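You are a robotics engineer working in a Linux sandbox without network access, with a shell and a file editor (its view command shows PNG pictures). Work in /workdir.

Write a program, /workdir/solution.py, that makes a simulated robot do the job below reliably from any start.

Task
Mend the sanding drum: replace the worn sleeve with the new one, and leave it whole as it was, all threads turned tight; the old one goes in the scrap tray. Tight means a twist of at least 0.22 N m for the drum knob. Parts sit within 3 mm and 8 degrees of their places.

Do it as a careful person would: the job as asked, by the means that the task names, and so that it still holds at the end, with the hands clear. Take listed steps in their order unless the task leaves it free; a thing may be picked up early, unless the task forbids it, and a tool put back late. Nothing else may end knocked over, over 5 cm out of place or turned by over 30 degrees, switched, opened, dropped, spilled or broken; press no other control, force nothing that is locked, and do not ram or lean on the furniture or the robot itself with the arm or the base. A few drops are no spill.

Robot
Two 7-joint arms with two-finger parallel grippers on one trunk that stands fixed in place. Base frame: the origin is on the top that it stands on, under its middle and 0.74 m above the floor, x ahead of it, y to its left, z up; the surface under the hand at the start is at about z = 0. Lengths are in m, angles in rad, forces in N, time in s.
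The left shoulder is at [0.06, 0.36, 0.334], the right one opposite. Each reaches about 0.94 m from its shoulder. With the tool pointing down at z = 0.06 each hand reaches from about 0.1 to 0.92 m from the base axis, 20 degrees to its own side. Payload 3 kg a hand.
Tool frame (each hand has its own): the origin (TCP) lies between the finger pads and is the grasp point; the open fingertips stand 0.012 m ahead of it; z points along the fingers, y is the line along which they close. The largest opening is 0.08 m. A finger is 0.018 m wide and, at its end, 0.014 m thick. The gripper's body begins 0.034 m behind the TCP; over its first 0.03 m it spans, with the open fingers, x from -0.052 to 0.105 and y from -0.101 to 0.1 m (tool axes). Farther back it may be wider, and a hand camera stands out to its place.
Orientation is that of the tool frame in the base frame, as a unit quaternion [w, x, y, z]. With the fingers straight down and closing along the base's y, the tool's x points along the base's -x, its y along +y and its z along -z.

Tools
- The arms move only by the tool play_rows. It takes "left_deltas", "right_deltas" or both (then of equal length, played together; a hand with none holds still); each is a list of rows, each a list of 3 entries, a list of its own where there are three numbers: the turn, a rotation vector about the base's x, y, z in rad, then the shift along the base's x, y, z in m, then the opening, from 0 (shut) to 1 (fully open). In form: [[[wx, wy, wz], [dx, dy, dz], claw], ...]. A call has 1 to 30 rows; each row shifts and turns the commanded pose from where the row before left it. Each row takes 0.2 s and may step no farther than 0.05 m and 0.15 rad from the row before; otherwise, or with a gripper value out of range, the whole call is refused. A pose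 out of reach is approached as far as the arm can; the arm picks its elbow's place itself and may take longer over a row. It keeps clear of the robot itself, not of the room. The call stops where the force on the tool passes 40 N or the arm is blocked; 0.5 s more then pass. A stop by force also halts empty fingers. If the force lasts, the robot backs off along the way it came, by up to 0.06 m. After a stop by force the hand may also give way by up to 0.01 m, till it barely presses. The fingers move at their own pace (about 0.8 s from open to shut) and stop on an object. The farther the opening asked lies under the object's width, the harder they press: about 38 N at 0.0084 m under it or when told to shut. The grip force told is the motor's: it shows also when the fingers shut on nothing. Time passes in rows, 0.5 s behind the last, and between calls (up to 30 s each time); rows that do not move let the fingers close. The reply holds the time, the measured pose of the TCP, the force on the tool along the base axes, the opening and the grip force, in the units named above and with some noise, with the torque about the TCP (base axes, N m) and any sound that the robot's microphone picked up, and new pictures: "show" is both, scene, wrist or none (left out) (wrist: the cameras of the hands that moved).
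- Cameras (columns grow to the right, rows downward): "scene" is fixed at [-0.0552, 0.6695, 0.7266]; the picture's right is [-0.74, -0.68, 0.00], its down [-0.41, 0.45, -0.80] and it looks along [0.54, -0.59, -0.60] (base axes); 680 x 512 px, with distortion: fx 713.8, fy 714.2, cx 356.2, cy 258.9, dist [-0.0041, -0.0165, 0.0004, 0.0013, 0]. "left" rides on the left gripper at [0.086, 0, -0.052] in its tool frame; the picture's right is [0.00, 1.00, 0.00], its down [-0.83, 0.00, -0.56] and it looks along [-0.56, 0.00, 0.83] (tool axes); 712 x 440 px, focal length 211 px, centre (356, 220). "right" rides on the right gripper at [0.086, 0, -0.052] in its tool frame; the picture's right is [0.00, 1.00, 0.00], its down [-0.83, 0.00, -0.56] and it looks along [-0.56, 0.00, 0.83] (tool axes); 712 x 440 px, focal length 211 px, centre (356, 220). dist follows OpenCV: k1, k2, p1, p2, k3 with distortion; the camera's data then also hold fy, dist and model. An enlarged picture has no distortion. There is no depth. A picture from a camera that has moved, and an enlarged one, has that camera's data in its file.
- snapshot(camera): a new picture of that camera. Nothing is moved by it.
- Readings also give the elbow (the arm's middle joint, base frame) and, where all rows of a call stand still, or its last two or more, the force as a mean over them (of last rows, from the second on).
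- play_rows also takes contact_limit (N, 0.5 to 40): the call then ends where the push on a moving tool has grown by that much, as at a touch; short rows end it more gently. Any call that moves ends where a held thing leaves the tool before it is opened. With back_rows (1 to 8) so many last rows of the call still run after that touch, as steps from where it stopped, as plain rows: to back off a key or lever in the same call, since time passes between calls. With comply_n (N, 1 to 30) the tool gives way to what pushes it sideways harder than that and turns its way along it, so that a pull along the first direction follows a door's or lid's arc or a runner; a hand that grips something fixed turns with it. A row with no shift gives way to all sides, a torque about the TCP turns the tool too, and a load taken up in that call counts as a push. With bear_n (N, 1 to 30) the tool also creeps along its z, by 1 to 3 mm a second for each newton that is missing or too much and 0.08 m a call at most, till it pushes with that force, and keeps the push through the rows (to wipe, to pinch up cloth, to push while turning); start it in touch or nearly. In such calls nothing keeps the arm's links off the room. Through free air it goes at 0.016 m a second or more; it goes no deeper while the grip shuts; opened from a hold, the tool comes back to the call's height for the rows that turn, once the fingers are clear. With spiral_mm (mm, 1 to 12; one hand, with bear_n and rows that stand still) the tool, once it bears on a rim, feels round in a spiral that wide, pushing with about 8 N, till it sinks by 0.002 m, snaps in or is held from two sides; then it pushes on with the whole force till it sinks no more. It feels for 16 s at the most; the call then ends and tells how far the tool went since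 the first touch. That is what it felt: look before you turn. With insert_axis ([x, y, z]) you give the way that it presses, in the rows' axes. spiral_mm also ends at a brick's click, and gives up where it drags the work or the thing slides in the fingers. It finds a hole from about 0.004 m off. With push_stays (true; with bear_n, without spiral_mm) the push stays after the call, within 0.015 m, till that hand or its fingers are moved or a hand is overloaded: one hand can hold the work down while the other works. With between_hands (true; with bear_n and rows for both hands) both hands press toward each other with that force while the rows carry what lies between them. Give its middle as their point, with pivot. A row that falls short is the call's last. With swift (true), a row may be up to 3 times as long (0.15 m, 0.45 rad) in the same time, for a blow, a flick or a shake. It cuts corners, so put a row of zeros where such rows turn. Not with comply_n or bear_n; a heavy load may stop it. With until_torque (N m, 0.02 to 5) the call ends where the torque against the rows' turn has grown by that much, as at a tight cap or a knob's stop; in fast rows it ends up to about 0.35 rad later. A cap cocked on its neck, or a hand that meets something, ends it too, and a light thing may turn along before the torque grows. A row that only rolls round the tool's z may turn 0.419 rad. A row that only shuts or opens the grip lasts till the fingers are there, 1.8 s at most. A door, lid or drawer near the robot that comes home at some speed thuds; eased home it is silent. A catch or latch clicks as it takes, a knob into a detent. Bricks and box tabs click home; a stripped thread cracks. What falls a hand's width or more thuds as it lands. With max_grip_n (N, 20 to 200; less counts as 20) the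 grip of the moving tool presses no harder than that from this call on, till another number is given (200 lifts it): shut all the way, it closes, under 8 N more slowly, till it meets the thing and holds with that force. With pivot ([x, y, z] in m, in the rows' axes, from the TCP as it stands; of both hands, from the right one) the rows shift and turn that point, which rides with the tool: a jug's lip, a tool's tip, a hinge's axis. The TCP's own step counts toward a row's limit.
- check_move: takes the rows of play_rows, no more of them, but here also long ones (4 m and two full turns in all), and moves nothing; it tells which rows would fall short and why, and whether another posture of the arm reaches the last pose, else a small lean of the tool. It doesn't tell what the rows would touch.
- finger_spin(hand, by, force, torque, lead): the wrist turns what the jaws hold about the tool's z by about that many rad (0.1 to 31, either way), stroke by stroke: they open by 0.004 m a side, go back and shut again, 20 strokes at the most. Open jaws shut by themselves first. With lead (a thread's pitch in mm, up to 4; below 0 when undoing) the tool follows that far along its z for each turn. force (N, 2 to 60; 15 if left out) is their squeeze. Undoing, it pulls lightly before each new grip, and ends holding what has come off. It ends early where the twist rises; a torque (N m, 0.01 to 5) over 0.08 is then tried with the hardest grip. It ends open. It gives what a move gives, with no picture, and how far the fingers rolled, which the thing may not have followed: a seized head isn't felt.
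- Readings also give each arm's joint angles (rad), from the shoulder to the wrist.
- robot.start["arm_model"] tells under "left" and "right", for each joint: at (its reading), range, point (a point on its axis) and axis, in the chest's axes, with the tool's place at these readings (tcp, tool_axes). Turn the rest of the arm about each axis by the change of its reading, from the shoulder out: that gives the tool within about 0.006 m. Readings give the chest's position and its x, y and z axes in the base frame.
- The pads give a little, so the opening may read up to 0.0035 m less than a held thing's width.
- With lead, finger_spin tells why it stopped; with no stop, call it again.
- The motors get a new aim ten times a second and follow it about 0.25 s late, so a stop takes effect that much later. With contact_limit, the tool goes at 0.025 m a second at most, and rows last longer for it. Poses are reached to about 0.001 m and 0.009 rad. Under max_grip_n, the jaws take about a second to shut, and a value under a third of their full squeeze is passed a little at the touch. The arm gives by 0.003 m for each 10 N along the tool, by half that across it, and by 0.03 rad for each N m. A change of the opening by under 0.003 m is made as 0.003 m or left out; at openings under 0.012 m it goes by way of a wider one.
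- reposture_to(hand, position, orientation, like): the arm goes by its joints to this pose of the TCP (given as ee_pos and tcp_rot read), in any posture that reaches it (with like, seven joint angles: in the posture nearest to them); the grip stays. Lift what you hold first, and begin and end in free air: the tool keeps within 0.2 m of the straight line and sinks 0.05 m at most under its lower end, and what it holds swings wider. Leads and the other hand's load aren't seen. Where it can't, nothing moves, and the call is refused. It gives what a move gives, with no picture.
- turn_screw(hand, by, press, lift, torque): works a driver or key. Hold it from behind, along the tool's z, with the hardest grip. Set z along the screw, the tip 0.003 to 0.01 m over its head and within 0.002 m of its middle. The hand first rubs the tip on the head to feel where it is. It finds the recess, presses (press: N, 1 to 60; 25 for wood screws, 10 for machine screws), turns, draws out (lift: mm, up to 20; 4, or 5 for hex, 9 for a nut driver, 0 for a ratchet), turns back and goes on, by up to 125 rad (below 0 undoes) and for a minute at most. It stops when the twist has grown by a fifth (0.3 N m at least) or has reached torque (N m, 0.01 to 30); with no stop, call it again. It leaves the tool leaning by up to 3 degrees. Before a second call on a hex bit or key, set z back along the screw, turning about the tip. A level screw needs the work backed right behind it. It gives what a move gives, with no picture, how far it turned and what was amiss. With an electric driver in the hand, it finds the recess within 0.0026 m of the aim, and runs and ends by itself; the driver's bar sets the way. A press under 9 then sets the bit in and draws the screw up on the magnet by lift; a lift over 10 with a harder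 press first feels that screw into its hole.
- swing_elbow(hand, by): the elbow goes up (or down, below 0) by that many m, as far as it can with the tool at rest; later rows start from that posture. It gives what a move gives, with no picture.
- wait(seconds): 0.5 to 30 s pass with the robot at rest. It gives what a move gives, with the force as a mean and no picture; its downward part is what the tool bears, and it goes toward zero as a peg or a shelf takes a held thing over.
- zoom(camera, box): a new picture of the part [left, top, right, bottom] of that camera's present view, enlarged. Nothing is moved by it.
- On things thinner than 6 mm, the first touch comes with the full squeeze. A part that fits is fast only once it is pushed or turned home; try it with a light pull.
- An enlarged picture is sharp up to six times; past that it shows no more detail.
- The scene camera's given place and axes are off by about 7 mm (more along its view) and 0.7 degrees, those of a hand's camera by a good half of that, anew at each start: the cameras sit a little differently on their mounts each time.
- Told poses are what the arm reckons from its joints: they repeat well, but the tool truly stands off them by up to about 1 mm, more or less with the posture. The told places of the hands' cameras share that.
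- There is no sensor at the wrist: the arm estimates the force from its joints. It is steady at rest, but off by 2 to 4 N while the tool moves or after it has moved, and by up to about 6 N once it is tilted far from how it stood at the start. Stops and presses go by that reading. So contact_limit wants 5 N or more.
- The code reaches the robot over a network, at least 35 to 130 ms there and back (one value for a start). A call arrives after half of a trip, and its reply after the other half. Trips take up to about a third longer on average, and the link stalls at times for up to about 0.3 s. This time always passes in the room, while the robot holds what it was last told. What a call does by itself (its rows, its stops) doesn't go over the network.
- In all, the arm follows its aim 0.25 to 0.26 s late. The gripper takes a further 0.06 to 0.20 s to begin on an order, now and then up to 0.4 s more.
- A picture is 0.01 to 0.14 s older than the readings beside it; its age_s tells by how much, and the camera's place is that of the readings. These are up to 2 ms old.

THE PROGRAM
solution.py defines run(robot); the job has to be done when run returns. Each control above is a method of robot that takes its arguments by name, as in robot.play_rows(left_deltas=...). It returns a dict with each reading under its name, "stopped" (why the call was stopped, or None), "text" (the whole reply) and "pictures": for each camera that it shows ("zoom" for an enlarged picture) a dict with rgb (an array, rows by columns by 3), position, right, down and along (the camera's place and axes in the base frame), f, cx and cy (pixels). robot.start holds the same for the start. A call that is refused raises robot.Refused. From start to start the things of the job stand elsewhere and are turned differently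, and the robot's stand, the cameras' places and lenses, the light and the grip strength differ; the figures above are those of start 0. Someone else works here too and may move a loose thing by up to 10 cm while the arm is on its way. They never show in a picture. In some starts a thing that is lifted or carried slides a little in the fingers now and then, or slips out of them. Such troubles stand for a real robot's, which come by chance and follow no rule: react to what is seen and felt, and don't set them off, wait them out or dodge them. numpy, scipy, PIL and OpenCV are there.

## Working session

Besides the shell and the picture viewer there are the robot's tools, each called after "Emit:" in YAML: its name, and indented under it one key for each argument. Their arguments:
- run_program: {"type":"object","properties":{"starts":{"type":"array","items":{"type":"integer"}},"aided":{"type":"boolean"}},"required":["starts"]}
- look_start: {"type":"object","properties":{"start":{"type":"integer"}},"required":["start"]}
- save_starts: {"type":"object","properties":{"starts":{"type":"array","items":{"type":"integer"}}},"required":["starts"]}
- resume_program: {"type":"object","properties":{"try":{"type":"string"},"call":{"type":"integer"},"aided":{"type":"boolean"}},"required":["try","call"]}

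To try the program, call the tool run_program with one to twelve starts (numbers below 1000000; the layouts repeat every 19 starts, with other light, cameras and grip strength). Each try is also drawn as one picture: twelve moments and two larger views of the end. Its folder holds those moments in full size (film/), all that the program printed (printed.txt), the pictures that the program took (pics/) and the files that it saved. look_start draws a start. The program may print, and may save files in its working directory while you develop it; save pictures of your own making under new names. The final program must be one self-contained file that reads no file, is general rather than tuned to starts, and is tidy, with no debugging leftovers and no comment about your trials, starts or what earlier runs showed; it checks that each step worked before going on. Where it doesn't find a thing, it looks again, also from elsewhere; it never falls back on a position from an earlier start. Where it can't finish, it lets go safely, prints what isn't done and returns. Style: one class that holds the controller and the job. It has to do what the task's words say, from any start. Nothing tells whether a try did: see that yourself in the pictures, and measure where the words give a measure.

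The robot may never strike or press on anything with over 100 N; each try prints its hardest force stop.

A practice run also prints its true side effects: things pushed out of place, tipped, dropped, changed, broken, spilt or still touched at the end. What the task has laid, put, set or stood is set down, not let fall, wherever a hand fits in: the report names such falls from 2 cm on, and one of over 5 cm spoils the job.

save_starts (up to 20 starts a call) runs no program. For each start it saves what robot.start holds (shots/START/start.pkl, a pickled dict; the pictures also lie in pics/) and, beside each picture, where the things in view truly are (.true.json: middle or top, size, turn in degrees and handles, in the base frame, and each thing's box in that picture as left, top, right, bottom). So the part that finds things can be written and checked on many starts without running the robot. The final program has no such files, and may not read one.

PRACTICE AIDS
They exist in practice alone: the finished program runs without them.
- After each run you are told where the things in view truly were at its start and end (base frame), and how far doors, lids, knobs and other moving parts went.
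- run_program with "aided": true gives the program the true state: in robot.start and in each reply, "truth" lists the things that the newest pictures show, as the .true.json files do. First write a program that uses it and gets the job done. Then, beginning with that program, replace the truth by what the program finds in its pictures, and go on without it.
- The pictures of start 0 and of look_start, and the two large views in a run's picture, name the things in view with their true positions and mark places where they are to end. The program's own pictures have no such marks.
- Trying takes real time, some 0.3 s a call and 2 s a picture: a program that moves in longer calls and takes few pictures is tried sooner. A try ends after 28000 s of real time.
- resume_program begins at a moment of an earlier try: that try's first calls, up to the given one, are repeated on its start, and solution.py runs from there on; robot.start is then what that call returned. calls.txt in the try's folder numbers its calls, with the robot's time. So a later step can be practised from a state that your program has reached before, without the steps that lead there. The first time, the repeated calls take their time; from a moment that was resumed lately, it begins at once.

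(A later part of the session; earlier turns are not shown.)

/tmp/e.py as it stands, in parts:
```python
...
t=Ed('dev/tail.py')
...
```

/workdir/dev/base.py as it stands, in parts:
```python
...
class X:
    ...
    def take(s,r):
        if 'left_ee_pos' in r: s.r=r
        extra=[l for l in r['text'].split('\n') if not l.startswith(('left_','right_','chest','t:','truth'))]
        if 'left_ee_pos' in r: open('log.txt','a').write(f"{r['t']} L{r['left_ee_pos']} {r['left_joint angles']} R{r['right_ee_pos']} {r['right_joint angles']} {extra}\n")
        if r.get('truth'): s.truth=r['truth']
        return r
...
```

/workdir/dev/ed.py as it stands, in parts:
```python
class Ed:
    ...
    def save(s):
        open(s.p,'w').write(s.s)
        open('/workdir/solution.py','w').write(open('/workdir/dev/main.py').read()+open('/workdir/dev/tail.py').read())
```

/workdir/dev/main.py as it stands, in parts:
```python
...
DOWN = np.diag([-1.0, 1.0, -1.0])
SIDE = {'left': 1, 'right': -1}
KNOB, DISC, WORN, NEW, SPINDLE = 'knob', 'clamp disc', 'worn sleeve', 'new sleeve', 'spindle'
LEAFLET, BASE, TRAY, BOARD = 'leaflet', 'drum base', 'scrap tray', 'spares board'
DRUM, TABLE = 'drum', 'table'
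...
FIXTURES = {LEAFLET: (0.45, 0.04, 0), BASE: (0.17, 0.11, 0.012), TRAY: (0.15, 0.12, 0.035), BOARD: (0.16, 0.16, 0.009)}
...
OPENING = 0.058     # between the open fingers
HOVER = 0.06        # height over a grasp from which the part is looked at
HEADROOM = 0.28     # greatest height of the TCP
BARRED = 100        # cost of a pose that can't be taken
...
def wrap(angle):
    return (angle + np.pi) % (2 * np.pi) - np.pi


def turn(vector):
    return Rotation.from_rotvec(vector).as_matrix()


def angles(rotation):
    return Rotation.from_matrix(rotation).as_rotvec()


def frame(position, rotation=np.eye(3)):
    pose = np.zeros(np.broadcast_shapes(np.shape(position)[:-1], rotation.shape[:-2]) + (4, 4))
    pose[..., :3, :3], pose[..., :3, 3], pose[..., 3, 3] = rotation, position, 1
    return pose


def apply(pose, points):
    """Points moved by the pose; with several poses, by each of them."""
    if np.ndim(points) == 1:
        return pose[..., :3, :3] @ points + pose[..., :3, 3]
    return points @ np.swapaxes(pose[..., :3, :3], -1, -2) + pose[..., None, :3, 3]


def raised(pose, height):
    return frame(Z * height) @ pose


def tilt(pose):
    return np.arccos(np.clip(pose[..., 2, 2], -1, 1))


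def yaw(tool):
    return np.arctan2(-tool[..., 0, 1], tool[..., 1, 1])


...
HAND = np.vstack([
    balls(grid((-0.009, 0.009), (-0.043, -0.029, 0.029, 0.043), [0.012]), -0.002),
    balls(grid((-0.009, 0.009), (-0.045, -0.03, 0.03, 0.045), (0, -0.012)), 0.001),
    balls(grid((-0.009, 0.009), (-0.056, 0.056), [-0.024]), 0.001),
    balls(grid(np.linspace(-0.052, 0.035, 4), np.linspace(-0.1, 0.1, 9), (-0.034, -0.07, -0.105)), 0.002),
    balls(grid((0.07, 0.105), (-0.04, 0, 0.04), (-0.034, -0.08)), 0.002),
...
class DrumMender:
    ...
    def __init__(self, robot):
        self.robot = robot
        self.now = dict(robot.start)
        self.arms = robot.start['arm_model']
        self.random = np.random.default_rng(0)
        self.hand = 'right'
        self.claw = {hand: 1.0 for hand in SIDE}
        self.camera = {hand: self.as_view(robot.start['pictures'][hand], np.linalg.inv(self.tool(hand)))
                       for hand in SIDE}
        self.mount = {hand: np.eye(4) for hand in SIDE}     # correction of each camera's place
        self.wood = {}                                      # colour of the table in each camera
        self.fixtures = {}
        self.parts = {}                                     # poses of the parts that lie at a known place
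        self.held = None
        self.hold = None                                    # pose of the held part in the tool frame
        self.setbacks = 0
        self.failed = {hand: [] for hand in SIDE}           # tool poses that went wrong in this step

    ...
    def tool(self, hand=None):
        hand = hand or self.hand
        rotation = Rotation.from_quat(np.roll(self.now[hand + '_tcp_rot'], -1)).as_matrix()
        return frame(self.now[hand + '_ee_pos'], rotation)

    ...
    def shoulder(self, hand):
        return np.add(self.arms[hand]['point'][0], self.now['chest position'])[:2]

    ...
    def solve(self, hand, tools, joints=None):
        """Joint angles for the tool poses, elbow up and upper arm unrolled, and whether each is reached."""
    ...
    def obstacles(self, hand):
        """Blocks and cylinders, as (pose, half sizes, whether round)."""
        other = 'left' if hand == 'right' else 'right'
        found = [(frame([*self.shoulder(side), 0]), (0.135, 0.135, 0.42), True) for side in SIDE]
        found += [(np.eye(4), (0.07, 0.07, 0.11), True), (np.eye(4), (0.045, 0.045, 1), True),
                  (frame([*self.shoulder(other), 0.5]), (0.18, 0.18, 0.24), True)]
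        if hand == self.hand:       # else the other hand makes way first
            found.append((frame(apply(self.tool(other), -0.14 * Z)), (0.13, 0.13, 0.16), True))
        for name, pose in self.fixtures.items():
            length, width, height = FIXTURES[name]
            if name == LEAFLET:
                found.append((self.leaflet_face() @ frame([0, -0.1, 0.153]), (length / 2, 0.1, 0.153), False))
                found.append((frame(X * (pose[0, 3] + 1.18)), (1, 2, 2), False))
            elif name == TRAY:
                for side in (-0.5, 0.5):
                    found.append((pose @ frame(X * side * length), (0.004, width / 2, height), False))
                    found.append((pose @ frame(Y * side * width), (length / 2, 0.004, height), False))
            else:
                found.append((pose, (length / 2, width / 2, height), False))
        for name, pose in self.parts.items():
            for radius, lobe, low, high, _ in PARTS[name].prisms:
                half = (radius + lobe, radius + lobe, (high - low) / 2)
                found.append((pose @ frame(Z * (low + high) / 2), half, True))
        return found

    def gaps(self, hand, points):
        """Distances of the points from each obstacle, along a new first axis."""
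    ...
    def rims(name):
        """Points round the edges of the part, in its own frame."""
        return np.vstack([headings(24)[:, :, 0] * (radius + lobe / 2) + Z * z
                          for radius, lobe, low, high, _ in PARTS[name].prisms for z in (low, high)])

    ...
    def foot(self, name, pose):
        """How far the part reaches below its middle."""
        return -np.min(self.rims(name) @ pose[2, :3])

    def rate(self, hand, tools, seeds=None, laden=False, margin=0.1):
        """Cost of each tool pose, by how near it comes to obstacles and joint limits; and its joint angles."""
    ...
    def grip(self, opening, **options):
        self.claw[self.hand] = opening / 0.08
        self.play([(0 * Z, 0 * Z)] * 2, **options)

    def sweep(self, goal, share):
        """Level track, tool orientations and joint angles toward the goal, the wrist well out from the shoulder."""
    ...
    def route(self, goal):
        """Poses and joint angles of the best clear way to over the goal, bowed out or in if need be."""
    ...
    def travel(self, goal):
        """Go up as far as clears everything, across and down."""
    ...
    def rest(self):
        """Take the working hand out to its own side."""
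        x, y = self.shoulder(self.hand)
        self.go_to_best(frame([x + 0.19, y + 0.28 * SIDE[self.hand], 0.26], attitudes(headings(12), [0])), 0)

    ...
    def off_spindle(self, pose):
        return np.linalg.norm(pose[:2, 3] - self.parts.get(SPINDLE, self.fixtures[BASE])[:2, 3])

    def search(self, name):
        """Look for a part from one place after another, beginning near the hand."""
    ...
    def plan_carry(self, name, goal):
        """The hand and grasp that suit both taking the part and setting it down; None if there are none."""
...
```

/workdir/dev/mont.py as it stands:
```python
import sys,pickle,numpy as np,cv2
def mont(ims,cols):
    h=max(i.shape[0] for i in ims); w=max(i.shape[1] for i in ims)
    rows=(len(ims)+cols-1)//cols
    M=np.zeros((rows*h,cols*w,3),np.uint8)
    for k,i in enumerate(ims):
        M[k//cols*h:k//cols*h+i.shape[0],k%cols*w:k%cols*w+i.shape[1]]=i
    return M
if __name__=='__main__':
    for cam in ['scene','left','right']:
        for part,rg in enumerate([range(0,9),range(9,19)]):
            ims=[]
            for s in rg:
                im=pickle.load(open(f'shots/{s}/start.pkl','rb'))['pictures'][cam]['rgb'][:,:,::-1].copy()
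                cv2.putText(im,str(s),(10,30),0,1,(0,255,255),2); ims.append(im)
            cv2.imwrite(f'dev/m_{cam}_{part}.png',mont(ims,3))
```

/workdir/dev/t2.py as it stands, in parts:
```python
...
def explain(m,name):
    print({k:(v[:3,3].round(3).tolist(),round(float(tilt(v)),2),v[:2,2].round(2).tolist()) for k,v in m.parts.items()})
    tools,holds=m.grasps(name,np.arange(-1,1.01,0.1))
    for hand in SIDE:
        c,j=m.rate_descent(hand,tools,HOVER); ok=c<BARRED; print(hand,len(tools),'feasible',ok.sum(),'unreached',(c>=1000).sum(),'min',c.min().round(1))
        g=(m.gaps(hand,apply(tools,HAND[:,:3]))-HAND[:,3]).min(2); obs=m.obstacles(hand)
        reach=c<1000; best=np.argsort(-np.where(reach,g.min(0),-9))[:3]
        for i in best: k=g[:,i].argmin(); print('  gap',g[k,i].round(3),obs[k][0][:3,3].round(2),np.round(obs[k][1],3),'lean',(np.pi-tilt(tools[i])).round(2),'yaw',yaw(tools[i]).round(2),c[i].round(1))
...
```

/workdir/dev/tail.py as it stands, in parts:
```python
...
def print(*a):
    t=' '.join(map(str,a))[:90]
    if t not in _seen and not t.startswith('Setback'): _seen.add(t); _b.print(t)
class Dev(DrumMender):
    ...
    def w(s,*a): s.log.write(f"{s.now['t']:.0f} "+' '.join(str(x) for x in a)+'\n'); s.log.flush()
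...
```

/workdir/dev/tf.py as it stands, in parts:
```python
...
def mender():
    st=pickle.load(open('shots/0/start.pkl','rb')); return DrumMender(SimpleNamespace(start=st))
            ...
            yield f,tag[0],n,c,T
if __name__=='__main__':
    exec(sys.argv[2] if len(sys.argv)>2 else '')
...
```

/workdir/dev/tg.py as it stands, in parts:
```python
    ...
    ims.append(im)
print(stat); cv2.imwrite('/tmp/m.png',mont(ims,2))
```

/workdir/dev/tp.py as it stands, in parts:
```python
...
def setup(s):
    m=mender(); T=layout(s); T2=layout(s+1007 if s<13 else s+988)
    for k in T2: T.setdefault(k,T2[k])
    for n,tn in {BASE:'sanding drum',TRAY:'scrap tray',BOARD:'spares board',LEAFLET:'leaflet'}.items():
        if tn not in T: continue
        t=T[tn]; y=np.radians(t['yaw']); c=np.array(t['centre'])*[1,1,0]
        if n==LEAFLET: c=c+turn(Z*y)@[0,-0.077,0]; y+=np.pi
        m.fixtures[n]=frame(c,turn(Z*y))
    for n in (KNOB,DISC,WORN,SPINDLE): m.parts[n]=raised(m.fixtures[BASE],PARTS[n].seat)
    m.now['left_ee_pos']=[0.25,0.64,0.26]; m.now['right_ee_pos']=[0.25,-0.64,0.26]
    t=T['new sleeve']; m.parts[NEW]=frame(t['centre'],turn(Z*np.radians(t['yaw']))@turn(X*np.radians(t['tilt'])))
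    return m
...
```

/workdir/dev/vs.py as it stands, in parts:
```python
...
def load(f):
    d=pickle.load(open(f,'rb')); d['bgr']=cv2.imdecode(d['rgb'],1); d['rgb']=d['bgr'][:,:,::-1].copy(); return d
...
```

View /workdir/runs/036_start3033/film.png

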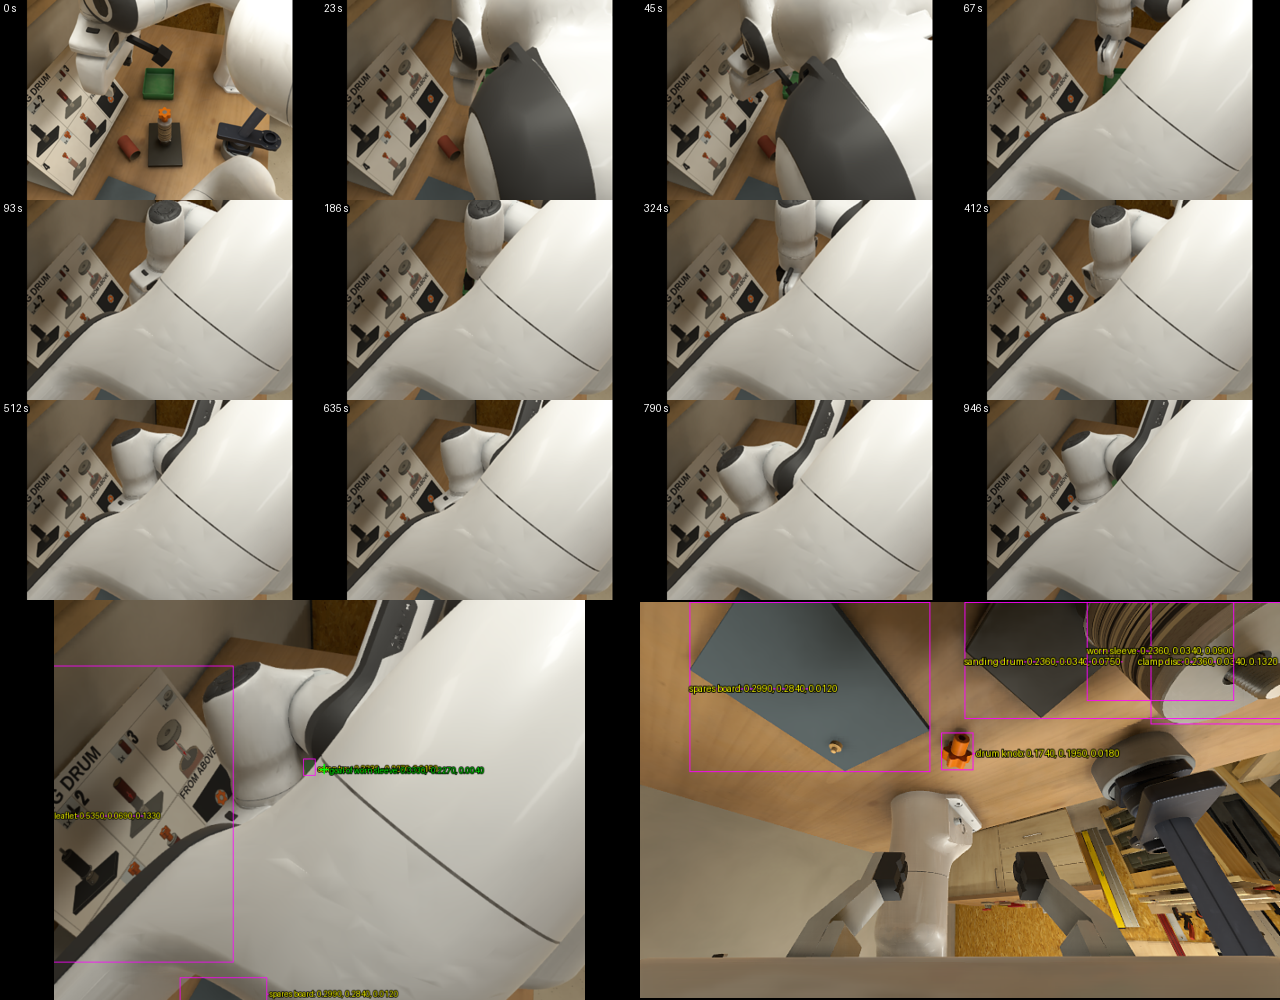

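```bash
cd /workdir; cat > dev/exp_self.py <<'E'

class Exp(Dev):
    def mend(s):
        s.hand='left'; s.rest(); s.hand='right'
        s.w('left',s.now['left_joint angles'],s.now['left_ee_pos'],s.now['left_elbow'])
        s.grip(OPENING)
        s.travel(frame([0.25,0.0,0.27],DOWN))
        _pickle.dump({k:v for k,v in s.now.items() if k not in('pictures','truth')},open('now.pkl','wb'))
        res=[]
        sh=np.r_[s.shoulder('left'),0]
        for z in (0.02,0.08,0.14,0.25):
          for bear in (-0.4,-0.9,-1.5):
            for yw in (0,1.57,-1.57,2.6):
                d=np.array([np.cos(bear),np.sin(bear),0])
                R=turn(Z*wrap(bear+np.pi/2+yw))@DOWN
                st=s.tool(); p0=sh+0.32*d+Z*z
                rows=[[angles(R@st[:3,:3].T).tolist(),(p0-st[:3,3]).tolist(),0.725]]+[[[0,0,0],(-0.01*d).tolist(),0.725]]*26
                try: r=s.robot.check_move(right_deltas=rows); t=r['text']
                except s.robot.Refused as e: t='REF '+str(e)
                res.append((z,bear,yw,t)); s.w(z,bear,yw,t.replace('\n',' | ')[:600])
        _pickle.dump(res,open('res.pkl','wb'))
def run(robot): Exp(robot).mend()
E
cat dev/main.py dev/tail.py dev/exp_self.py > solution.py
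```

```text
(no output)
```

Emit:
run_program:
  starts: [3033]
  aided: true

```text
start 3033: the program ran to its end; ended at 18 s after 57 calls; force stops 0; side effects: none; picture: runs/037_start3033/film.png
truly, at the start (base frame, m): sanding drum middle [0.235, 0.035, 0.075], turned -73.0 degrees; new sleeve middle [0.341, 0.091, 0.021], turned -127.0 degrees; clamp disc middle [0.235, 0.035, 0.132], turned -73.0 degrees; drum knob middle [0.235, 0.035, 0.154], turned -73.0 degrees; worn sleeve middle [0.235, 0.035, 0.09], turned -73.0 degrees; scrap tray top [0.333, -0.227, 0.004], turned 103.0 degrees; leaflet middle [0.535, 0.069, 0.133], turned -92.0 degrees; scrap tray middle [0.333, -0.227, 0.018], turned -77.0 degrees; spares board middle [0.299, 0.284, 0.012], turned -96.0 degrees
truly, at the end (base frame, m): sanding drum middle [0.235, 0.035, 0.075], turned -73.0 degrees; new sleeve middle [0.341, 0.091, 0.021], turned -127.0 degrees; clamp disc middle [0.235, 0.035, 0.132], turned -73.0 degrees; drum knob middle [0.235, 0.035, 0.154], turned -73.0 degrees; worn sleeve middle [0.235, 0.035, 0.09], turned -73.0 degrees; scrap tray top [0.333, -0.227, 0.004], turned 103.0 degrees; leaflet middle [0.535, 0.069, 0.133], turned -92.0 degrees; scrap tray middle [0.333, -0.227, 0.018], turned -77.0 degrees; spares board middle [0.299, 0.284, 0.012], turned -96.0 degrees
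```

```bash
cd /workdir; grep -v "  c " runs/037*/log.txt | head -8 | cut -c1-700
```

```text
9 left [-0.956, -0.567, -0.019, 2.82, -0.014, 0.887, 0.604] [0.2501, 0.6396, 0.2599] [0.0009, 0.279, 0.645]
14 0.02 -0.4 0 right hand would fall short: row 13, 14, 15, 16, 17, 18, 19, 20, 21, 22, 23, 24, 25, 26, 27 (row 13: the arm would meet the robot's body; short by 0.009 m and 0.0 rad; no clear posture reaches the last pose from here)
14 0.02 -0.4 1.57 right hand would fall short: row 18, 19, 20, 21, 22, 23, 24, 25, 26, 27 (row 18: the arm would meet the other arm; short by 0.009 m and 0.0 rad; no clear posture reaches the last pose from here)
14 0.02 -0.4 -1.57 right hand would fall short: row 12, 13, 14, 15, 16, 17, 18, 19, 20, 21, 22, 23, 24, 25, 26, 27 (row 12: the arm would meet the robot's body; short by 0.004 m and 0.0 rad; no clear posture reaches the last pose from here)
14 0.02 -0.4 2.6 right hand would fall short: row 1, 2, 3, 4, 5, 6, 7, 8, 9, 10, 11, 12, 13, 14, 15, 16, 17, 18, 19, 20, 21, 22, 23, 24, 25, 26, 27 (row 1: the arm would meet the robot's body; short by 0.126 m and 0.873 rad; no clear posture reaches the last pose from here)
14 0.02 -0.9 0 right hand would fall short: row 13, 14, 15, 16, 17, 18, 19, 20, 21, 22, 23, 24, 25, 26, 27 (row 13: the arm would meet the robot's body; short by 0.009 m and 0.0 rad; no clear posture reaches the last pose from here)
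14 0.02 -0.9 1.57 right hand would fall short: row 18, 19, 20, 21, 22, 23, 24, 25, 26, 27 (row 18: the arm would meet the other arm; short by 0.006 m and 0.0 rad; no clear posture reaches the last pose from here)
14 0.02 -0.9 -1.57 right hand would fall short: row 12, 13, 14, 15, 16, 17, 18, 19, 20, 21, 22, 23, 24, 25, 26, 27 (row 12: the arm would meet the robot's body; short by 0.004 m and 0.0 rad; no clear posture reaches the last pose from here)
```

```bash
cd /workdir; cat > dev/t4.py <<'E'
import sys; sys.path.insert(0,'dev'); from tf import *; import re,glob
d_=glob.glob('runs/037*')[0]
m=mender(); m.now.update(pickle.load(open(d_+'/now.pkl','rb'))); m.arms=m.now['arm_model']; m.hand='right'
sh=np.r_[m.shoulder('left'),0]
for z,bear,yw,t in pickle.load(open(d_+'/res.pkl','rb')):
    g=re.search(r'\(row (\d+): (.*?); short by ([\d.]+) m and ([\d.]+)',t)
    d=np.array([np.cos(bear),np.sin(bear),0]); R=turn(Z*wrap(bear+np.pi/2+yw))@DOWN
    ds=np.arange(0.32,0.05,-0.005); T=frame(sh+np.outer(ds,d)+Z*z,R); c,_=m.rate('right',T,margin=-1)
    mine=ds[np.argmax(c>=BARRED)]+0.005
    lim=0.32-0.01*(int(g.group(1))-1)+float(g.group(3)) if g else 0
    print(z,bear,yw,'real',round(lim,3),'mine',round(mine,3),'diff',round(mine-lim,3),g and g.group(2),g and g.group(4), 'toolx.d',round(float(R[:,0]@d),1))
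E
python3 dev/t4.py
```

```text
0.02 -0.4 0 real 0.209 mine 0.24 diff 0.031 the arm would meet the robot's body 0.0 toolx.d -0.0
0.02 -0.4 1.57 real 0.159 mine 0.24 diff 0.081 the arm would meet the other arm 0.0 toolx.d 1.0
0.02 -0.4 -1.57 real 0.214 mine 0.245 diff 0.031 the arm would meet the robot's body 0.0 toolx.d -1.0
0.02 -0.4 2.6 real 0.446 mine 0.25 diff -0.196 the arm would meet the robot's body 0.873 toolx.d 0.5
0.02 -0.9 0 real 0.209 mine 0.24 diff 0.031 the arm would meet the robot's body 0.0 toolx.d 0.0
0.02 -0.9 1.57 real 0.156 mine 0.24 diff 0.084 the arm would meet the other arm 0.0 toolx.d 1.0
0.02 -0.9 -1.57 real 0.214 mine 0.315 diff 0.101 the arm would meet the robot's body 0.0 toolx.d -1.0
0.02 -0.9 2.6 real 0.44 mine 0.25 diff -0.19 the arm would meet the robot's body 1.326 toolx.d 0.5
0.02 -1.5 0 real 0.375 mine 0.325 diff -0.05 the arm would meet the robot's body 0.017 toolx.d -0.0
0.02 -1.5 1.57 real 0.359 mine 0.325 diff -0.034 the arm would meet the robot's body 0.227 toolx.d 1.0
0.02 -1.5 -1.57 real 0.421 mine 0.325 diff -0.096 the arm would meet the robot's body 0.489 toolx.d -1.0
0.02 -1.5 2.6 real 0.367 mine 0.325 diff -0.042 the arm would meet the robot's body 0.419 toolx.d 0.5
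0.08 -0.4 0 real 0.206 mine 0.24 diff 0.034 the arm would meet the robot's body 0.0 toolx.d -0.0
0.08 -0.4 1.57 real 0.186 mine 0.24 diff 0.054 the arm would meet the other arm 0.0 toolx.d 1.0
0.08 -0.4 -1.57 real 0.214 mine 0.245 diff 0.031 the arm would meet the robot's body 0.0 toolx.d -1.0
0.08 -0.4 2.6 real 0.435 mine 0.25 diff -0.185 the arm would meet the robot's body 0.89 toolx.d 0.5
0.08 -0.9 0 real 0.206 mine 0.24 diff 0.034 the arm would meet the robot's body 0.0 toolx.d 0.0
0.08 -0.9 1.57 real 0.19 mine 0.24 diff 0.05 the arm would meet the other arm 0.0 toolx.d 1.0
0.08 -0.9 -1.57 real 0.214 mine 0.315 diff 0.101 the arm would meet the robot's body 0.0 toolx.d -1.0
0.08 -0.9 2.6 real 0.417 mine 0.25 diff -0.167 the arm would meet the robot's body 1.326 toolx.d 0.5
0.08 -1.5 0 real 0.349 mine 0.325 diff -0.024 the arm would meet the robot's body 0.0 toolx.d -0.0
0.08 -1.5 1.57 real 0.329 mine 0.325 diff -0.004 the arm would meet the robot's body 0.052 toolx.d 1.0
0.08 -1.5 -1.57 real 0.397 mine 0.325 diff -0.072 the arm would meet the robot's body 0.436 toolx.d -1.0
0.08 -1.5 2.6 real 0.194 mine 0.325 diff 0.131 the arm would meet the robot's body 0.0 toolx.d 0.5
0.14 -0.4 0 real 0.19 mine 0.24 diff 0.05 the arm would meet the other arm 0.0 toolx.d -0.0
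0.14 -0.4 1.57 real 0.19 mine 0.24 diff 0.05 the arm would meet the other arm 0.0 toolx.d 1.0
0.14 -0.4 -1.57 real 0.2 mine 0.245 diff 0.045 the arm would meet the other arm 0.0 toolx.d -1.0
0.14 -0.4 2.6 real 0.425 mine 0.25 diff -0.175 the arm would meet the robot's body 0.925 toolx.d 0.5
0.14 -0.9 0 real 0.195 mine 0.24 diff 0.045 the arm would meet the other arm 0.0 toolx.d 0.0
0.14 -0.9 1.57 real 0.196 mine 0.24 diff 0.044 the arm would meet the other arm 0.0 toolx.d 1.0
0.14 -0.9 -1.57 real 0.195 mine 0.315 diff 0.12 the arm would meet the other arm 0.0 toolx.d -1.0
0.14 -0.9 2.6 real 0.395 mine 0.25 diff -0.145 the arm would meet the robot's body 1.344 toolx.d 0.5
0.14 -1.5 0 real 0.31 mine 0.325 diff 0.015 the arm would meet the robot's body 0.0 toolx.d -0.0
0.14 -1.5 1.57 real 0.326 mine 0.325 diff -0.001 the arm would meet the robot's body 0.035 toolx.d 1.0
0.14 -1.5 -1.57 real 0.376 mine 0.325 diff -0.051 the arm would meet the robot's body 0.401 toolx.d -1.0
0.14 -1.5 2.6 real 0.309 mine 0.325 diff 0.016 the arm would meet the robot's body 0.0 toolx.d 0.5
0.25 -0.4 0 real 0.25 mine 0.285 diff 0.035 the arm would meet the other arm 0.0 toolx.d -0.0
0.25 -0.4 1.57 real 0.199 mine 0.24 diff 0.041 the arm would meet the other arm 0.0 toolx.d 1.0
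0.25 -0.4 -1.57 real 0.25 mine 0.29 diff 0.04 the arm would meet the other arm 0.0 toolx.d -1.0
0.25 -0.4 2.6 real 0.416 mine 0.295 diff -0.121 the arm would meet the robot's body 0.925 toolx.d 0.5
0.25 -0.9 0 real 0.256 mine 0.285 diff 0.029 the arm would meet the other arm 0.0 toolx.d 0.0
0.25 -0.9 1.57 real 0.202 mine 0.24 diff 0.038 the arm would meet the other arm 0.0 toolx.d 1.0
0.25 -0.9 -1.57 real 0.257 mine 0.315 diff 0.058 the arm would meet the other arm 0.0 toolx.d -1.0
0.25 -0.9 2.6 real 0.369 mine 0.295 diff -0.074 the arm would meet the robot's body 1.344 toolx.d 0.5
0.25 -1.5 0 real 0.216 mine 0.325 diff 0.109 the arm would meet the other arm 0.0 toolx.d -0.0
0.25 -1.5 1.57 real 0.171 mine 0.325 diff 0.154 the arm would meet the other arm 0.0 toolx.d 1.0
0.25 -1.5 -1.57 real 0.356 mine 0.325 diff -0.031 the arm would meet the robot's body 0.314 toolx.d -1.0
0.25 -1.5 2.6 real 0.22 mine 0.325 diff 0.105 the arm would meet the other arm 0.0 toolx.d 0.5
```

```bash
cd /workdir; python3 - <<'E'
import sys; sys.path.insert(0,'dev'); from ed import Ed
e=Ed('dev/main.py')
e.rep("(0.135, 0.135, 0.42)","(0.112, 0.112, 0.42)")
e.rep("(0.18, 0.18, 0.24)","(0.155, 0.155, 0.24)")
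e.save()
E
nproc; cat dev/tf.py | head -30
cat > dev/tg2.py <<'E'
import sys,os; os.environ['OMP_NUM_THREADS']='1'; os.environ['OPENBLAS_NUM_THREADS']='1'; sys.path.insert(0,'dev'); from tp import *
from mont import mont
from multiprocessing import Pool
kinds=[(KNOB,0),(KNOB,1.25),(KNOB,np.pi),(KNOB,1.57),(DISC,0),(NEW,np.pi/2)]
def job(a):
    s,i=a; rng=np.random.default_rng(1000*s+i); m=setup(s)
    for n in (KNOB,NEW): del m.parts[n]
    name,lie=kinds[i%6]
    if name!=KNOB: del m.parts[DISC]
    if name==NEW: del m.parts[WORN]
    R=turn(Z*rng.uniform(0,6.3))@turn(Y*lie); r=rng.uniform(0.03,0.24); p=m.fixtures[BASE][:3,3]+r*turn(Z*rng.uniform(0,6.3))[0]
    for n,h in ((BASE,0.012),(BOARD,0.009),(TRAY,0.004)):
        if n in m.fixtures and np.all(np.abs(apply(np.linalg.inv(m.fixtures[n]),p)[:2])<np.array(FIXTURES[n][:2])/2): p[2]=h
    P=frame(p+Z*(m.foot(name,R)+0.0005),R)
    if m.gaps('left',np.vstack([apply(P,m.rims(name)),P[None,:3,3]])).min()<0 or p[0]<0.0: return None
    m.parts[name]=P; t0=time.time(); plan=m.plan_carry(name,DRUM)
    if plan is None: return s,i,P,'grasp'
    h,g=plan; m.hand=h; T=frame([0.3,0,0.27],DOWN)[None]; q=m.solve(h,T)[0][0]
    m.now[h+'_ee_pos']=[0.3,0,0.27]; m.now[h+'_tcp_rot']=[0,0,1,0]; m.now[h+'_joint angles']=q
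    try: m.route(raised(g,HOVER))
    except RuntimeError: return s,i,P,'route'
    return s,i,P,''
if __name__=='__main__':
    S=[int(x) for x in sys.argv[1].split(',')]; N=int(sys.argv[2])
    with Pool(os.cpu_count()) as p: res=[r for r in p.map(job,[(s,i) for s in S for i in range(N)],chunksize=2) if r]
    pickle.dump(res,open('/tmp/tg2.pkl','wb')); ims=[]
    for s in S:
        m=setup(s); im=np.full((420,640,3),255,np.uint8); px=lambda p:(int(320-p[1]*600),int(420-p[0]*600))
        for n,P in m.fixtures.items():
            l,w,h=FIXTURES[n]; cv2.polylines(im,[np.array([px(p) for p in apply(P,np.array([[l,w,0],[l,-w,0],[-l,-w,0],[-l,w,0]])/2)])],True,(0,0,0),1)
        for h in SIDE: cv2.circle(im,px(m.shoulder(h)),55,(0,0,0))
        cv2.circle(im,px([0,0]),40,(0,0,0)); cv2.circle(im,px(m.fixtures[BASE][:3,3]),13,(0,0,0))
        for s_,i,P,why in res:
            if s_==s: u=px(P[:3,3]); cv2.putText(im,'KkUhDL'[i%6],(u[0]-4,u[1]+4),0,0.4,{'':(0,170,0),'grasp':(0,0,255),'route':(255,0,0)}[why],1+int(bool(why)))
        ims.append(im)
    import collections; print(len(res),sorted(collections.Counter(('KkUhDL'[i%6],w) for _,i,_,w in res).items())); cv2.imwrite('/tmp/m.png',mont(ims,2))
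E
time python3 dev/tg2.py 0,4,7,12 90
```

```text
2
import sys,glob,time,pickle,os,numpy as np,cv2
sys.path.insert(0,'dev'); from vs import load; from mont import mont; import dim; import main; from main import *
NAME={'knobd':(KNOB,'drum knob'),'discc':(DISC,'clamp disc'),'leevew':(WORN,'worn sleeve'),'leeven':(NEW,'new sleeve'),'n':(SPINDLE,'sanding drum'),'c':(NEW,'new sleeve'),'d':(DISC,'clamp disc')}
def mender():
    st=pickle.load(open('shots/0/start.pkl','rb')); return DrumMender(SimpleNamespace(start=st))
def wood(m,v):
    t=m.on_map(v,m.tint(v.rgb),0)[(MAP[...,0]>0.1)&(MAP[...,0]<0.5)&(np.abs(MAP[...,1])<0.5)]; return np.nanmedian(t,0)
def draw(m,v,name,T,txt=''):
    im=np.clip(v.rgb[...,::-1],0,255).astype(np.uint8).copy()
    e=v.edges.data[:-1,:2].astype(int); im[e[:,1],e[:,0]]=(255,200,100)
    if T is not None:
        P,_=m.outline(name,apply(np.linalg.inv(T),v.eye[None])[0])
        for u in m.project(v,apply(T,P)): cv2.circle(im,tuple(u.round().astype(int).tolist()),1,(0,255,0),-1)
    im=cv2.resize(im,(380,380),interpolation=cv2.INTER_AREA); cv2.putText(im,txt,(4,14),0,0.42,(0,255,255),1); return im
def cases(m,dirs,tags):
    for d in dirs:
        x,K=pickle.load(open(d+'/cal.pk','rb'))
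        m.wood['right']=wood(m,m.as_view(load(sorted(glob.glob(d+'/v*survey.pkl'))[0]),np.eye(4)))
        for f in sorted(glob.glob(d+'/v*.pkl')):
            tag=os.path.basename(f)[5:-4].split('_')
            if tag[0] not in tags or tag[-1] not in NAME: continue
            c=load(f); n,tn=NAME[tag[1]]; t=[t for t in c['truth'] if t['name']==tn]
            if c['hand']!='right' or not t or t[0]['tilt']>5: continue
            T=frame(t[0]['centre'],turn(Z*np.radians(t[0]['yaw']))); c=dim.fix(c,x)
            if n==SPINDLE: T[2,3]=0.1
            if np.linalg.norm(T[:3,3]-c['tcp'][0])>0.2: continue
            yield f,tag[0],n,c,T
if __name__=='__main__':
    exec(sys.argv[2] if len(sys.argv)>2 else '')
    m=mender(); rng=np.random.default_rng(1); ims=[]; St={}; t0=time.time(); k=0
262 [(('D', ''), 31), (('D', 'grasp'), 5), (('D', 'route'), 1), (('K', ''), 48), (('K', 'grasp'), 2), (('L', ''), 27), (('L', 'grasp'), 4), (('U', ''), 39), (('U', 'grasp'), 6), (('U', 'route'), 3), (('h', ''), 40), (('h', 'grasp'), 8), (('k', ''), 37), (('k', 'grasp'), 8), (('k', 'route'), 3)]
real	1m57.823s
user	3m48.851s
sys	0m3.261s
```

View /tmp/m.png

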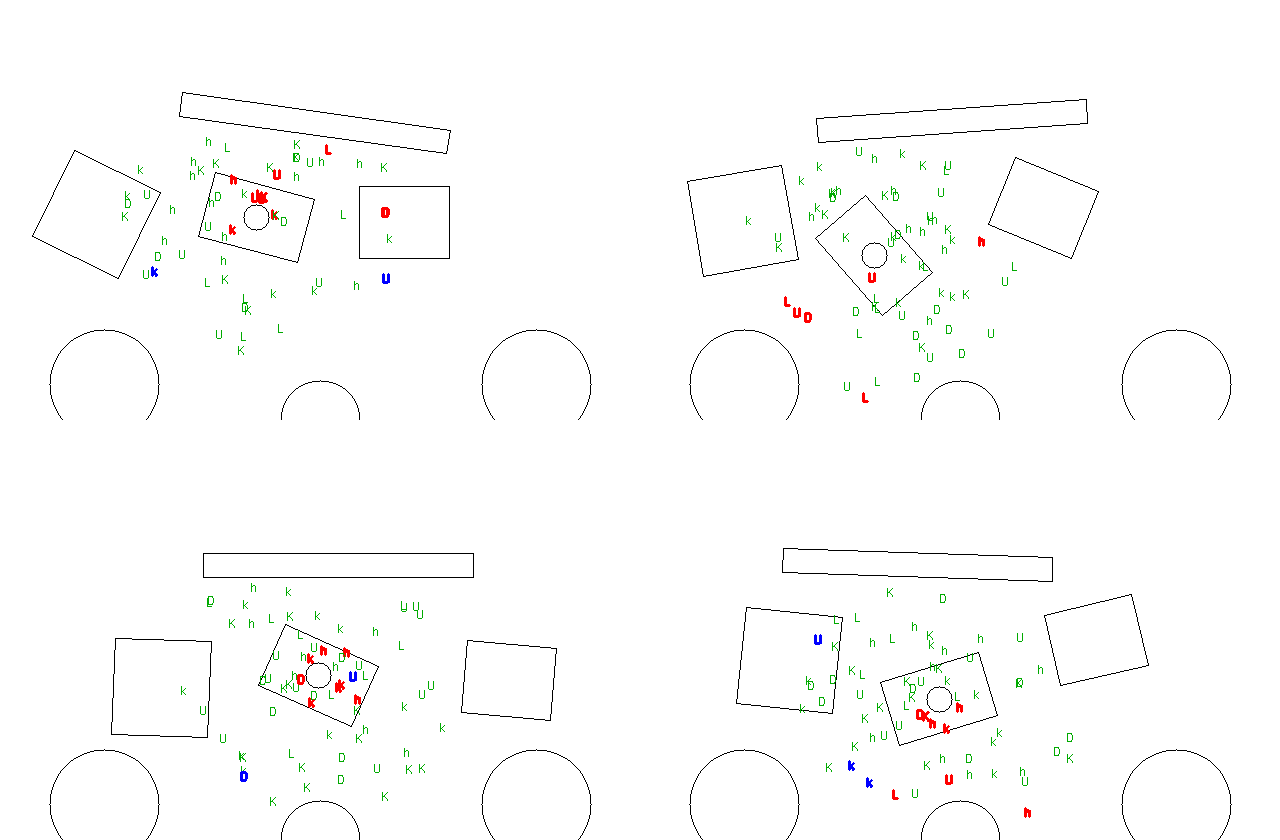

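```bash
cd /workdir; cat > dev/t5.py <<'E'
import sys; sys.path.insert(0,'dev'); from tg2 import *; from t2 import explain
for s,i,P,why in pickle.load(open('/tmp/tg2.pkl','rb')):
    if why!=sys.argv[1]: continue
    m=setup(s); name,lie=kinds[i%6]
    for n in (KNOB,NEW): del m.parts[n]
    if name!=KNOB: del m.parts[DISC]
    if name==NEW: del m.parts[WORN]
    m.parts[name]=P
    if why=='grasp':
        if m.off_spindle(P)<0.07: continue
        print('=====',s,name,lie); m.parts={name:P,**m.parts}; explain(m,name); continue
    h,g=m.plan_carry(name,DRUM); m.hand=h; T=frame([0.3,0,0.27],DOWN)[None]; q=m.solve(h,T)[0][0]
    m.now[h+'_ee_pos']=[0.3,0,0.27]; m.now[h+'_tcp_rot']=[0,0,1,0]; m.now[h+'_joint angles']=q
    goal=raised(g,HOVER); print('==',s,name,h,g[:3,3].round(3),'lean',round(np.pi-tilt(g),2),'yaw',round(yaw(g),2),m.solve(h,goal[None])[0].round(2))
    track,rot,seeds=m.sweep(goal,np.linspace(0,1,41)[:,None])
    for least in (0.12,0.2,0.28):
        hs=np.linspace(*np.clip([0.27,goal[2,3]],least,HEADROOM),41); path=frame(np.c_[track,hs],rot); c,j=m.rate(h,path,seeds,margin=-1); print(least,c[::2].round(0).astype(int).tolist())
        k=c.argmax(); gp=m.gaps(h,apply(path[k],HAND[:,:3]))-HAND[:,3]; o=gp.min(1).argmin(); print('   worst',k,gp.min().round(3),m.obstacles(h)[o][0][:3,3].round(2),m.obstacles(h)[o][1],HAND[gp[o].argmin()].round(3),j[k].round(2))
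E
python3 dev/t5.py route
```

```text
== 0 knob right [ 0.237 -0.109  0.031] lean 0.8 yaw 3.11 [[ 1.21 -0.01  0.    2.93 -1.68  0.75 -0.31]]
0.12 [0, 0, 0, 0, 0, 0, 0, 1, 1, 1, 1, 1, 2, 3, 103, 103, 103, 104, 104, 104, 104]
   worst 39 0.017 [0. 0. 0.] (0.045, 0.045, 1) [ 0.     0.    -0.25   0.055] [ 1.19 -0.17  0.    2.98 -1.54  0.75 -0.42]
0.2 [0, 0, 0, 0, 0, 0, 0, 0, 1, 1, 1, 1, 1, 2, 3, 103, 104, 104, 104, 1000, 1000]
   worst 38 0.017 [0. 0. 0.] (0.045, 0.045, 1) [ 0.     0.    -0.25   0.055] [ 1.21 -0.54  0.    3.04 -1.2   0.83 -0.77]
0.28 [0, 0, 0, 0, 0, 0, 0, 0, 0, 1, 1, 1, 1, 1, 1, 1, 2, 2, 2, 3, 1000]
   worst 40 0.018 [0. 0. 0.] (0.045, 0.045, 1) [ 0.     0.    -0.25   0.055] [ 1.31 -0.84  0.    3.04 -0.98  0.99 -1.21]
== 0 knob right [0.24  0.284 0.025] lean 0.1 yaw 2.36 [[ 1.29  0.67  0.    1.77  0.14  0.65 -1.19]]
0.12 [0, 0, 0, 0, 0, 0, 0, 0, 0, 0, 0, 0, 1, 1, 2, 102, 102, 2, 1, 1, 102]
   worst 40 -0.002 [0.06 0.36 0.5 ] (0.155, 0.155, 0.24) [ 0.     0.    -0.14   0.055] [ 1.28  0.61  0.    1.78  0.13  0.71 -1.17]
0.2 [0, 0, 0, 0, 0, 0, 0, 0, 0, 0, 0, 0, 1, 2, 102, 102, 102, 102, 102, 102, 102]
   worst 40 -0.017 [0.06 0.36 0.5 ] (0.155, 0.155, 0.24) [-0.052  0.075 -0.105  0.002] [ 1.28  0.48  0.    1.76  0.12  0.86 -1.15]
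0.28 [0, 0, 0, 0, 0, 0, 0, 0, 0, 0, 0, 0, 1, 2, 102, 102, 102, 102, 102, 102, 102]
   worst 40 -0.024 [0.06 0.36 0.5 ] (0.155, 0.155, 0.24) [-0.052  0.075 -0.034  0.002] [ 1.28  0.38  0.    1.69  0.1   1.02 -1.13]
== 7 clamp disc right [0.105 0.128 0.015] lean 0.2 yaw -2.28 [[ 1.42  0.32  0.    2.49 -0.59  0.19 -2.  ]]
0.12 [0, 0, 0, 0, 0, 0, 0, 0, 0, 0, 0, 0, 0, 0, 0, 0, 1, 1, 2, 3, 103]
   worst 40 0.016 [0. 0. 0.] (0.045, 0.045, 1) [ 0.     0.    -0.25   0.055] [ 1.46  0.19  0.    2.52 -0.41  0.28 -2.15]
0.2 [0, 0, 0, 0, 0, 0, 0, 0, 0, 0, 0, 0, 0, 0, 0, 1, 1, 1, 104, 104, 104]
   worst 39 -0.007 [0.06 0.36 0.5 ] (0.155, 0.155, 0.24) [ 0.035 -0.1   -0.07   0.002] [ 1.47 -0.03  0.    2.53 -0.26  0.49 -2.2 ]
0.28 [0, 0, 0, 0, 0, 0, 0, 0, 0, 0, 0, 0, 0, 0, 0, 1, 1, 2, 104, 104, 104]
   worst 39 -0.012 [0.06 0.36 0.5 ] (0.155, 0.155, 0.24) [ 0.035 -0.1   -0.034  0.002] [ 1.49 -0.18  0.    2.47 -0.19  0.71 -2.27]
== 7 knob left [ 0.272 -0.054  0.042] lean 1.0 yaw -1.71 [[ 1.26  0.66  0.    1.8  -0.37  1.63 -0.27]]
0.12 [0, 0, 0, 0, 0, 0, 0, 0, 0, 0, 0, 0, 0, 0, 1, 1, 1, 1, 1, 2, 102]
   worst 40 -0.003 [ 0.06 -0.36  0.5 ] (0.155, 0.155, 0.24) [ 0.     0.    -0.25   0.055] [ 1.27  0.63  0.    1.81 -0.37  1.65 -0.28]
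0.2 [0, 0, 0, 0, 0, 0, 0, 0, 0, 0, 0, 0, 0, 0, 0, 0, 0, 0, 0, 1, 102]
   worst 40 -0.003 [ 0.06 -0.36  0.5 ] (0.155, 0.155, 0.24) [ 0.     0.    -0.25   0.055] [ 1.27  0.49  0.    1.81 -0.37  1.78 -0.33]
0.28 [0, 0, 0, 0, 0, 0, 0, 0, 0, 0, 0, 0, 0, 0, 0, 0, 0, 0, 0, 1, 102]
   worst 40 -0.003 [ 0.06 -0.36  0.5 ] (0.155, 0.155, 0.24) [ 0.     0.    -0.25   0.055] [ 1.28  0.38  0.    1.76 -0.39  1.93 -0.39]
== 12 knob right [0.334 0.238 0.039] lean 1.0 yaw -2.8 [[ 1.26  0.61  0.    1.96 -1.77  0.75 -0.68]]
0.12 [0, 0, 0, 0, 0, 0, 0, 0, 0, 0, 0, 1, 1, 1, 1, 1, 1, 1, 1, 1, 102]
   worst 40 -0.004 [0.06 0.36 0.5 ] (0.155, 0.155, 0.24) [ 0.     0.    -0.25   0.055] [ 1.25  0.56  0.    1.98 -1.75  0.74 -0.72]
0.2 [0, 0, 0, 0, 0, 0, 0, 0, 0, 0, 0, 0, 0, 0, 0, 0, 0, 0, 1, 1, 102]
   worst 40 -0.004 [0.06 0.36 0.5 ] (0.155, 0.155, 0.24) [ 0.     0.    -0.25   0.055] [ 1.25  0.39  0.    2.03 -1.62  0.73 -0.89]
0.28 [0, 0, 0, 0, 0, 0, 0, 0, 0, 0, 0, 0, 0, 0, 0, 0, 0, 0, 1, 1, 102]
   worst 40 -0.01 [0.06 0.36 0.5 ] (0.155, 0.155, 0.24) [-0.052 -0.1   -0.105  0.002] [ 1.25  0.25  0.    2.05 -1.48  0.73 -1.08]
== 12 knob right [0.118 0.19  0.025] lean 0.32 yaw 2.26 [[ 1.41  0.45  0.    2.15  0.54  0.65 -1.27]]
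0.12 [0, 0, 0, 0, 0, 0, 0, 0, 0, 0, 0, 0, 0, 0, 0, 1, 1, 1, 1, 2, 103]
   worst 40 -0.01 [0.06 0.36 0.5 ] (0.155, 0.155, 0.24) [ 0.     0.    -0.14   0.055] [ 1.41  0.37  0.    2.16  0.49  0.71 -1.22]
0.2 [0, 0, 0, 0, 0, 0, 0, 0, 0, 0, 0, 0, 0, 0, 0, 0, 1, 1, 2, 102, 103]
   worst 40 -0.018 [0.06 0.36 0.5 ] (0.155, 0.155, 0.24) [-0.052  0.    -0.07   0.002] [ 1.39  0.22  0.    2.15  0.42  0.86 -1.13]
0.28 [0, 0, 0, 0, 0, 0, 0, 0, 0, 0, 0, 0, 0, 0, 0, 0, 1, 1, 102, 102, 103]
   worst 40 -0.032 [0.06 0.36 0.5 ] (0.155, 0.155, 0.24) [-0.052 -0.05  -0.034  0.002] [ 1.38  0.1   0.    2.09  0.37  1.03 -1.06]
== 12 knob right [0.092 0.161 0.025] lean 0.32 yaw 1.83 [[ 1.43  0.36  0.    2.4  -0.94  0.16  0.48]]
0.12 [0, 0, 0, 0, 0, 0, 0, 0, 0, 0, 0, 0, 0, 0, 0, 0, 1, 1, 2, 3, 104]
   worst 40 0.008 [0. 0. 0.] (0.045, 0.045, 1) [ 0.     0.    -0.25   0.055] [ 1.45  0.26  0.    2.45 -0.73  0.2   0.3 ]
0.2 [0, 0, 0, 0, 0, 0, 0, 0, 0, 0, 0, 0, 0, 0, 0, 0, 1, 1, 102, 103, 103]
   worst 40 0.004 [0.06 0.36 0.5 ] (0.155, 0.155, 0.24) [-0.052 -0.05  -0.034  0.002] [ 1.5   0.05  0.    2.48 -0.43  0.37  0.03]
0.28 [0, 0, 0, 0, 0, 0, 0, 0, 0, 0, 0, 0, 0, 0, 0, 1, 1, 102, 102, 103, 104]
   worst 40 -0.0 [0.06 0.36 0.5 ] (0.155, 0.155, 0.24) [-0.052 -0.025 -0.034  0.002] [ 1.53 -0.12  0.    2.43 -0.3   0.57 -0.1 ]
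```

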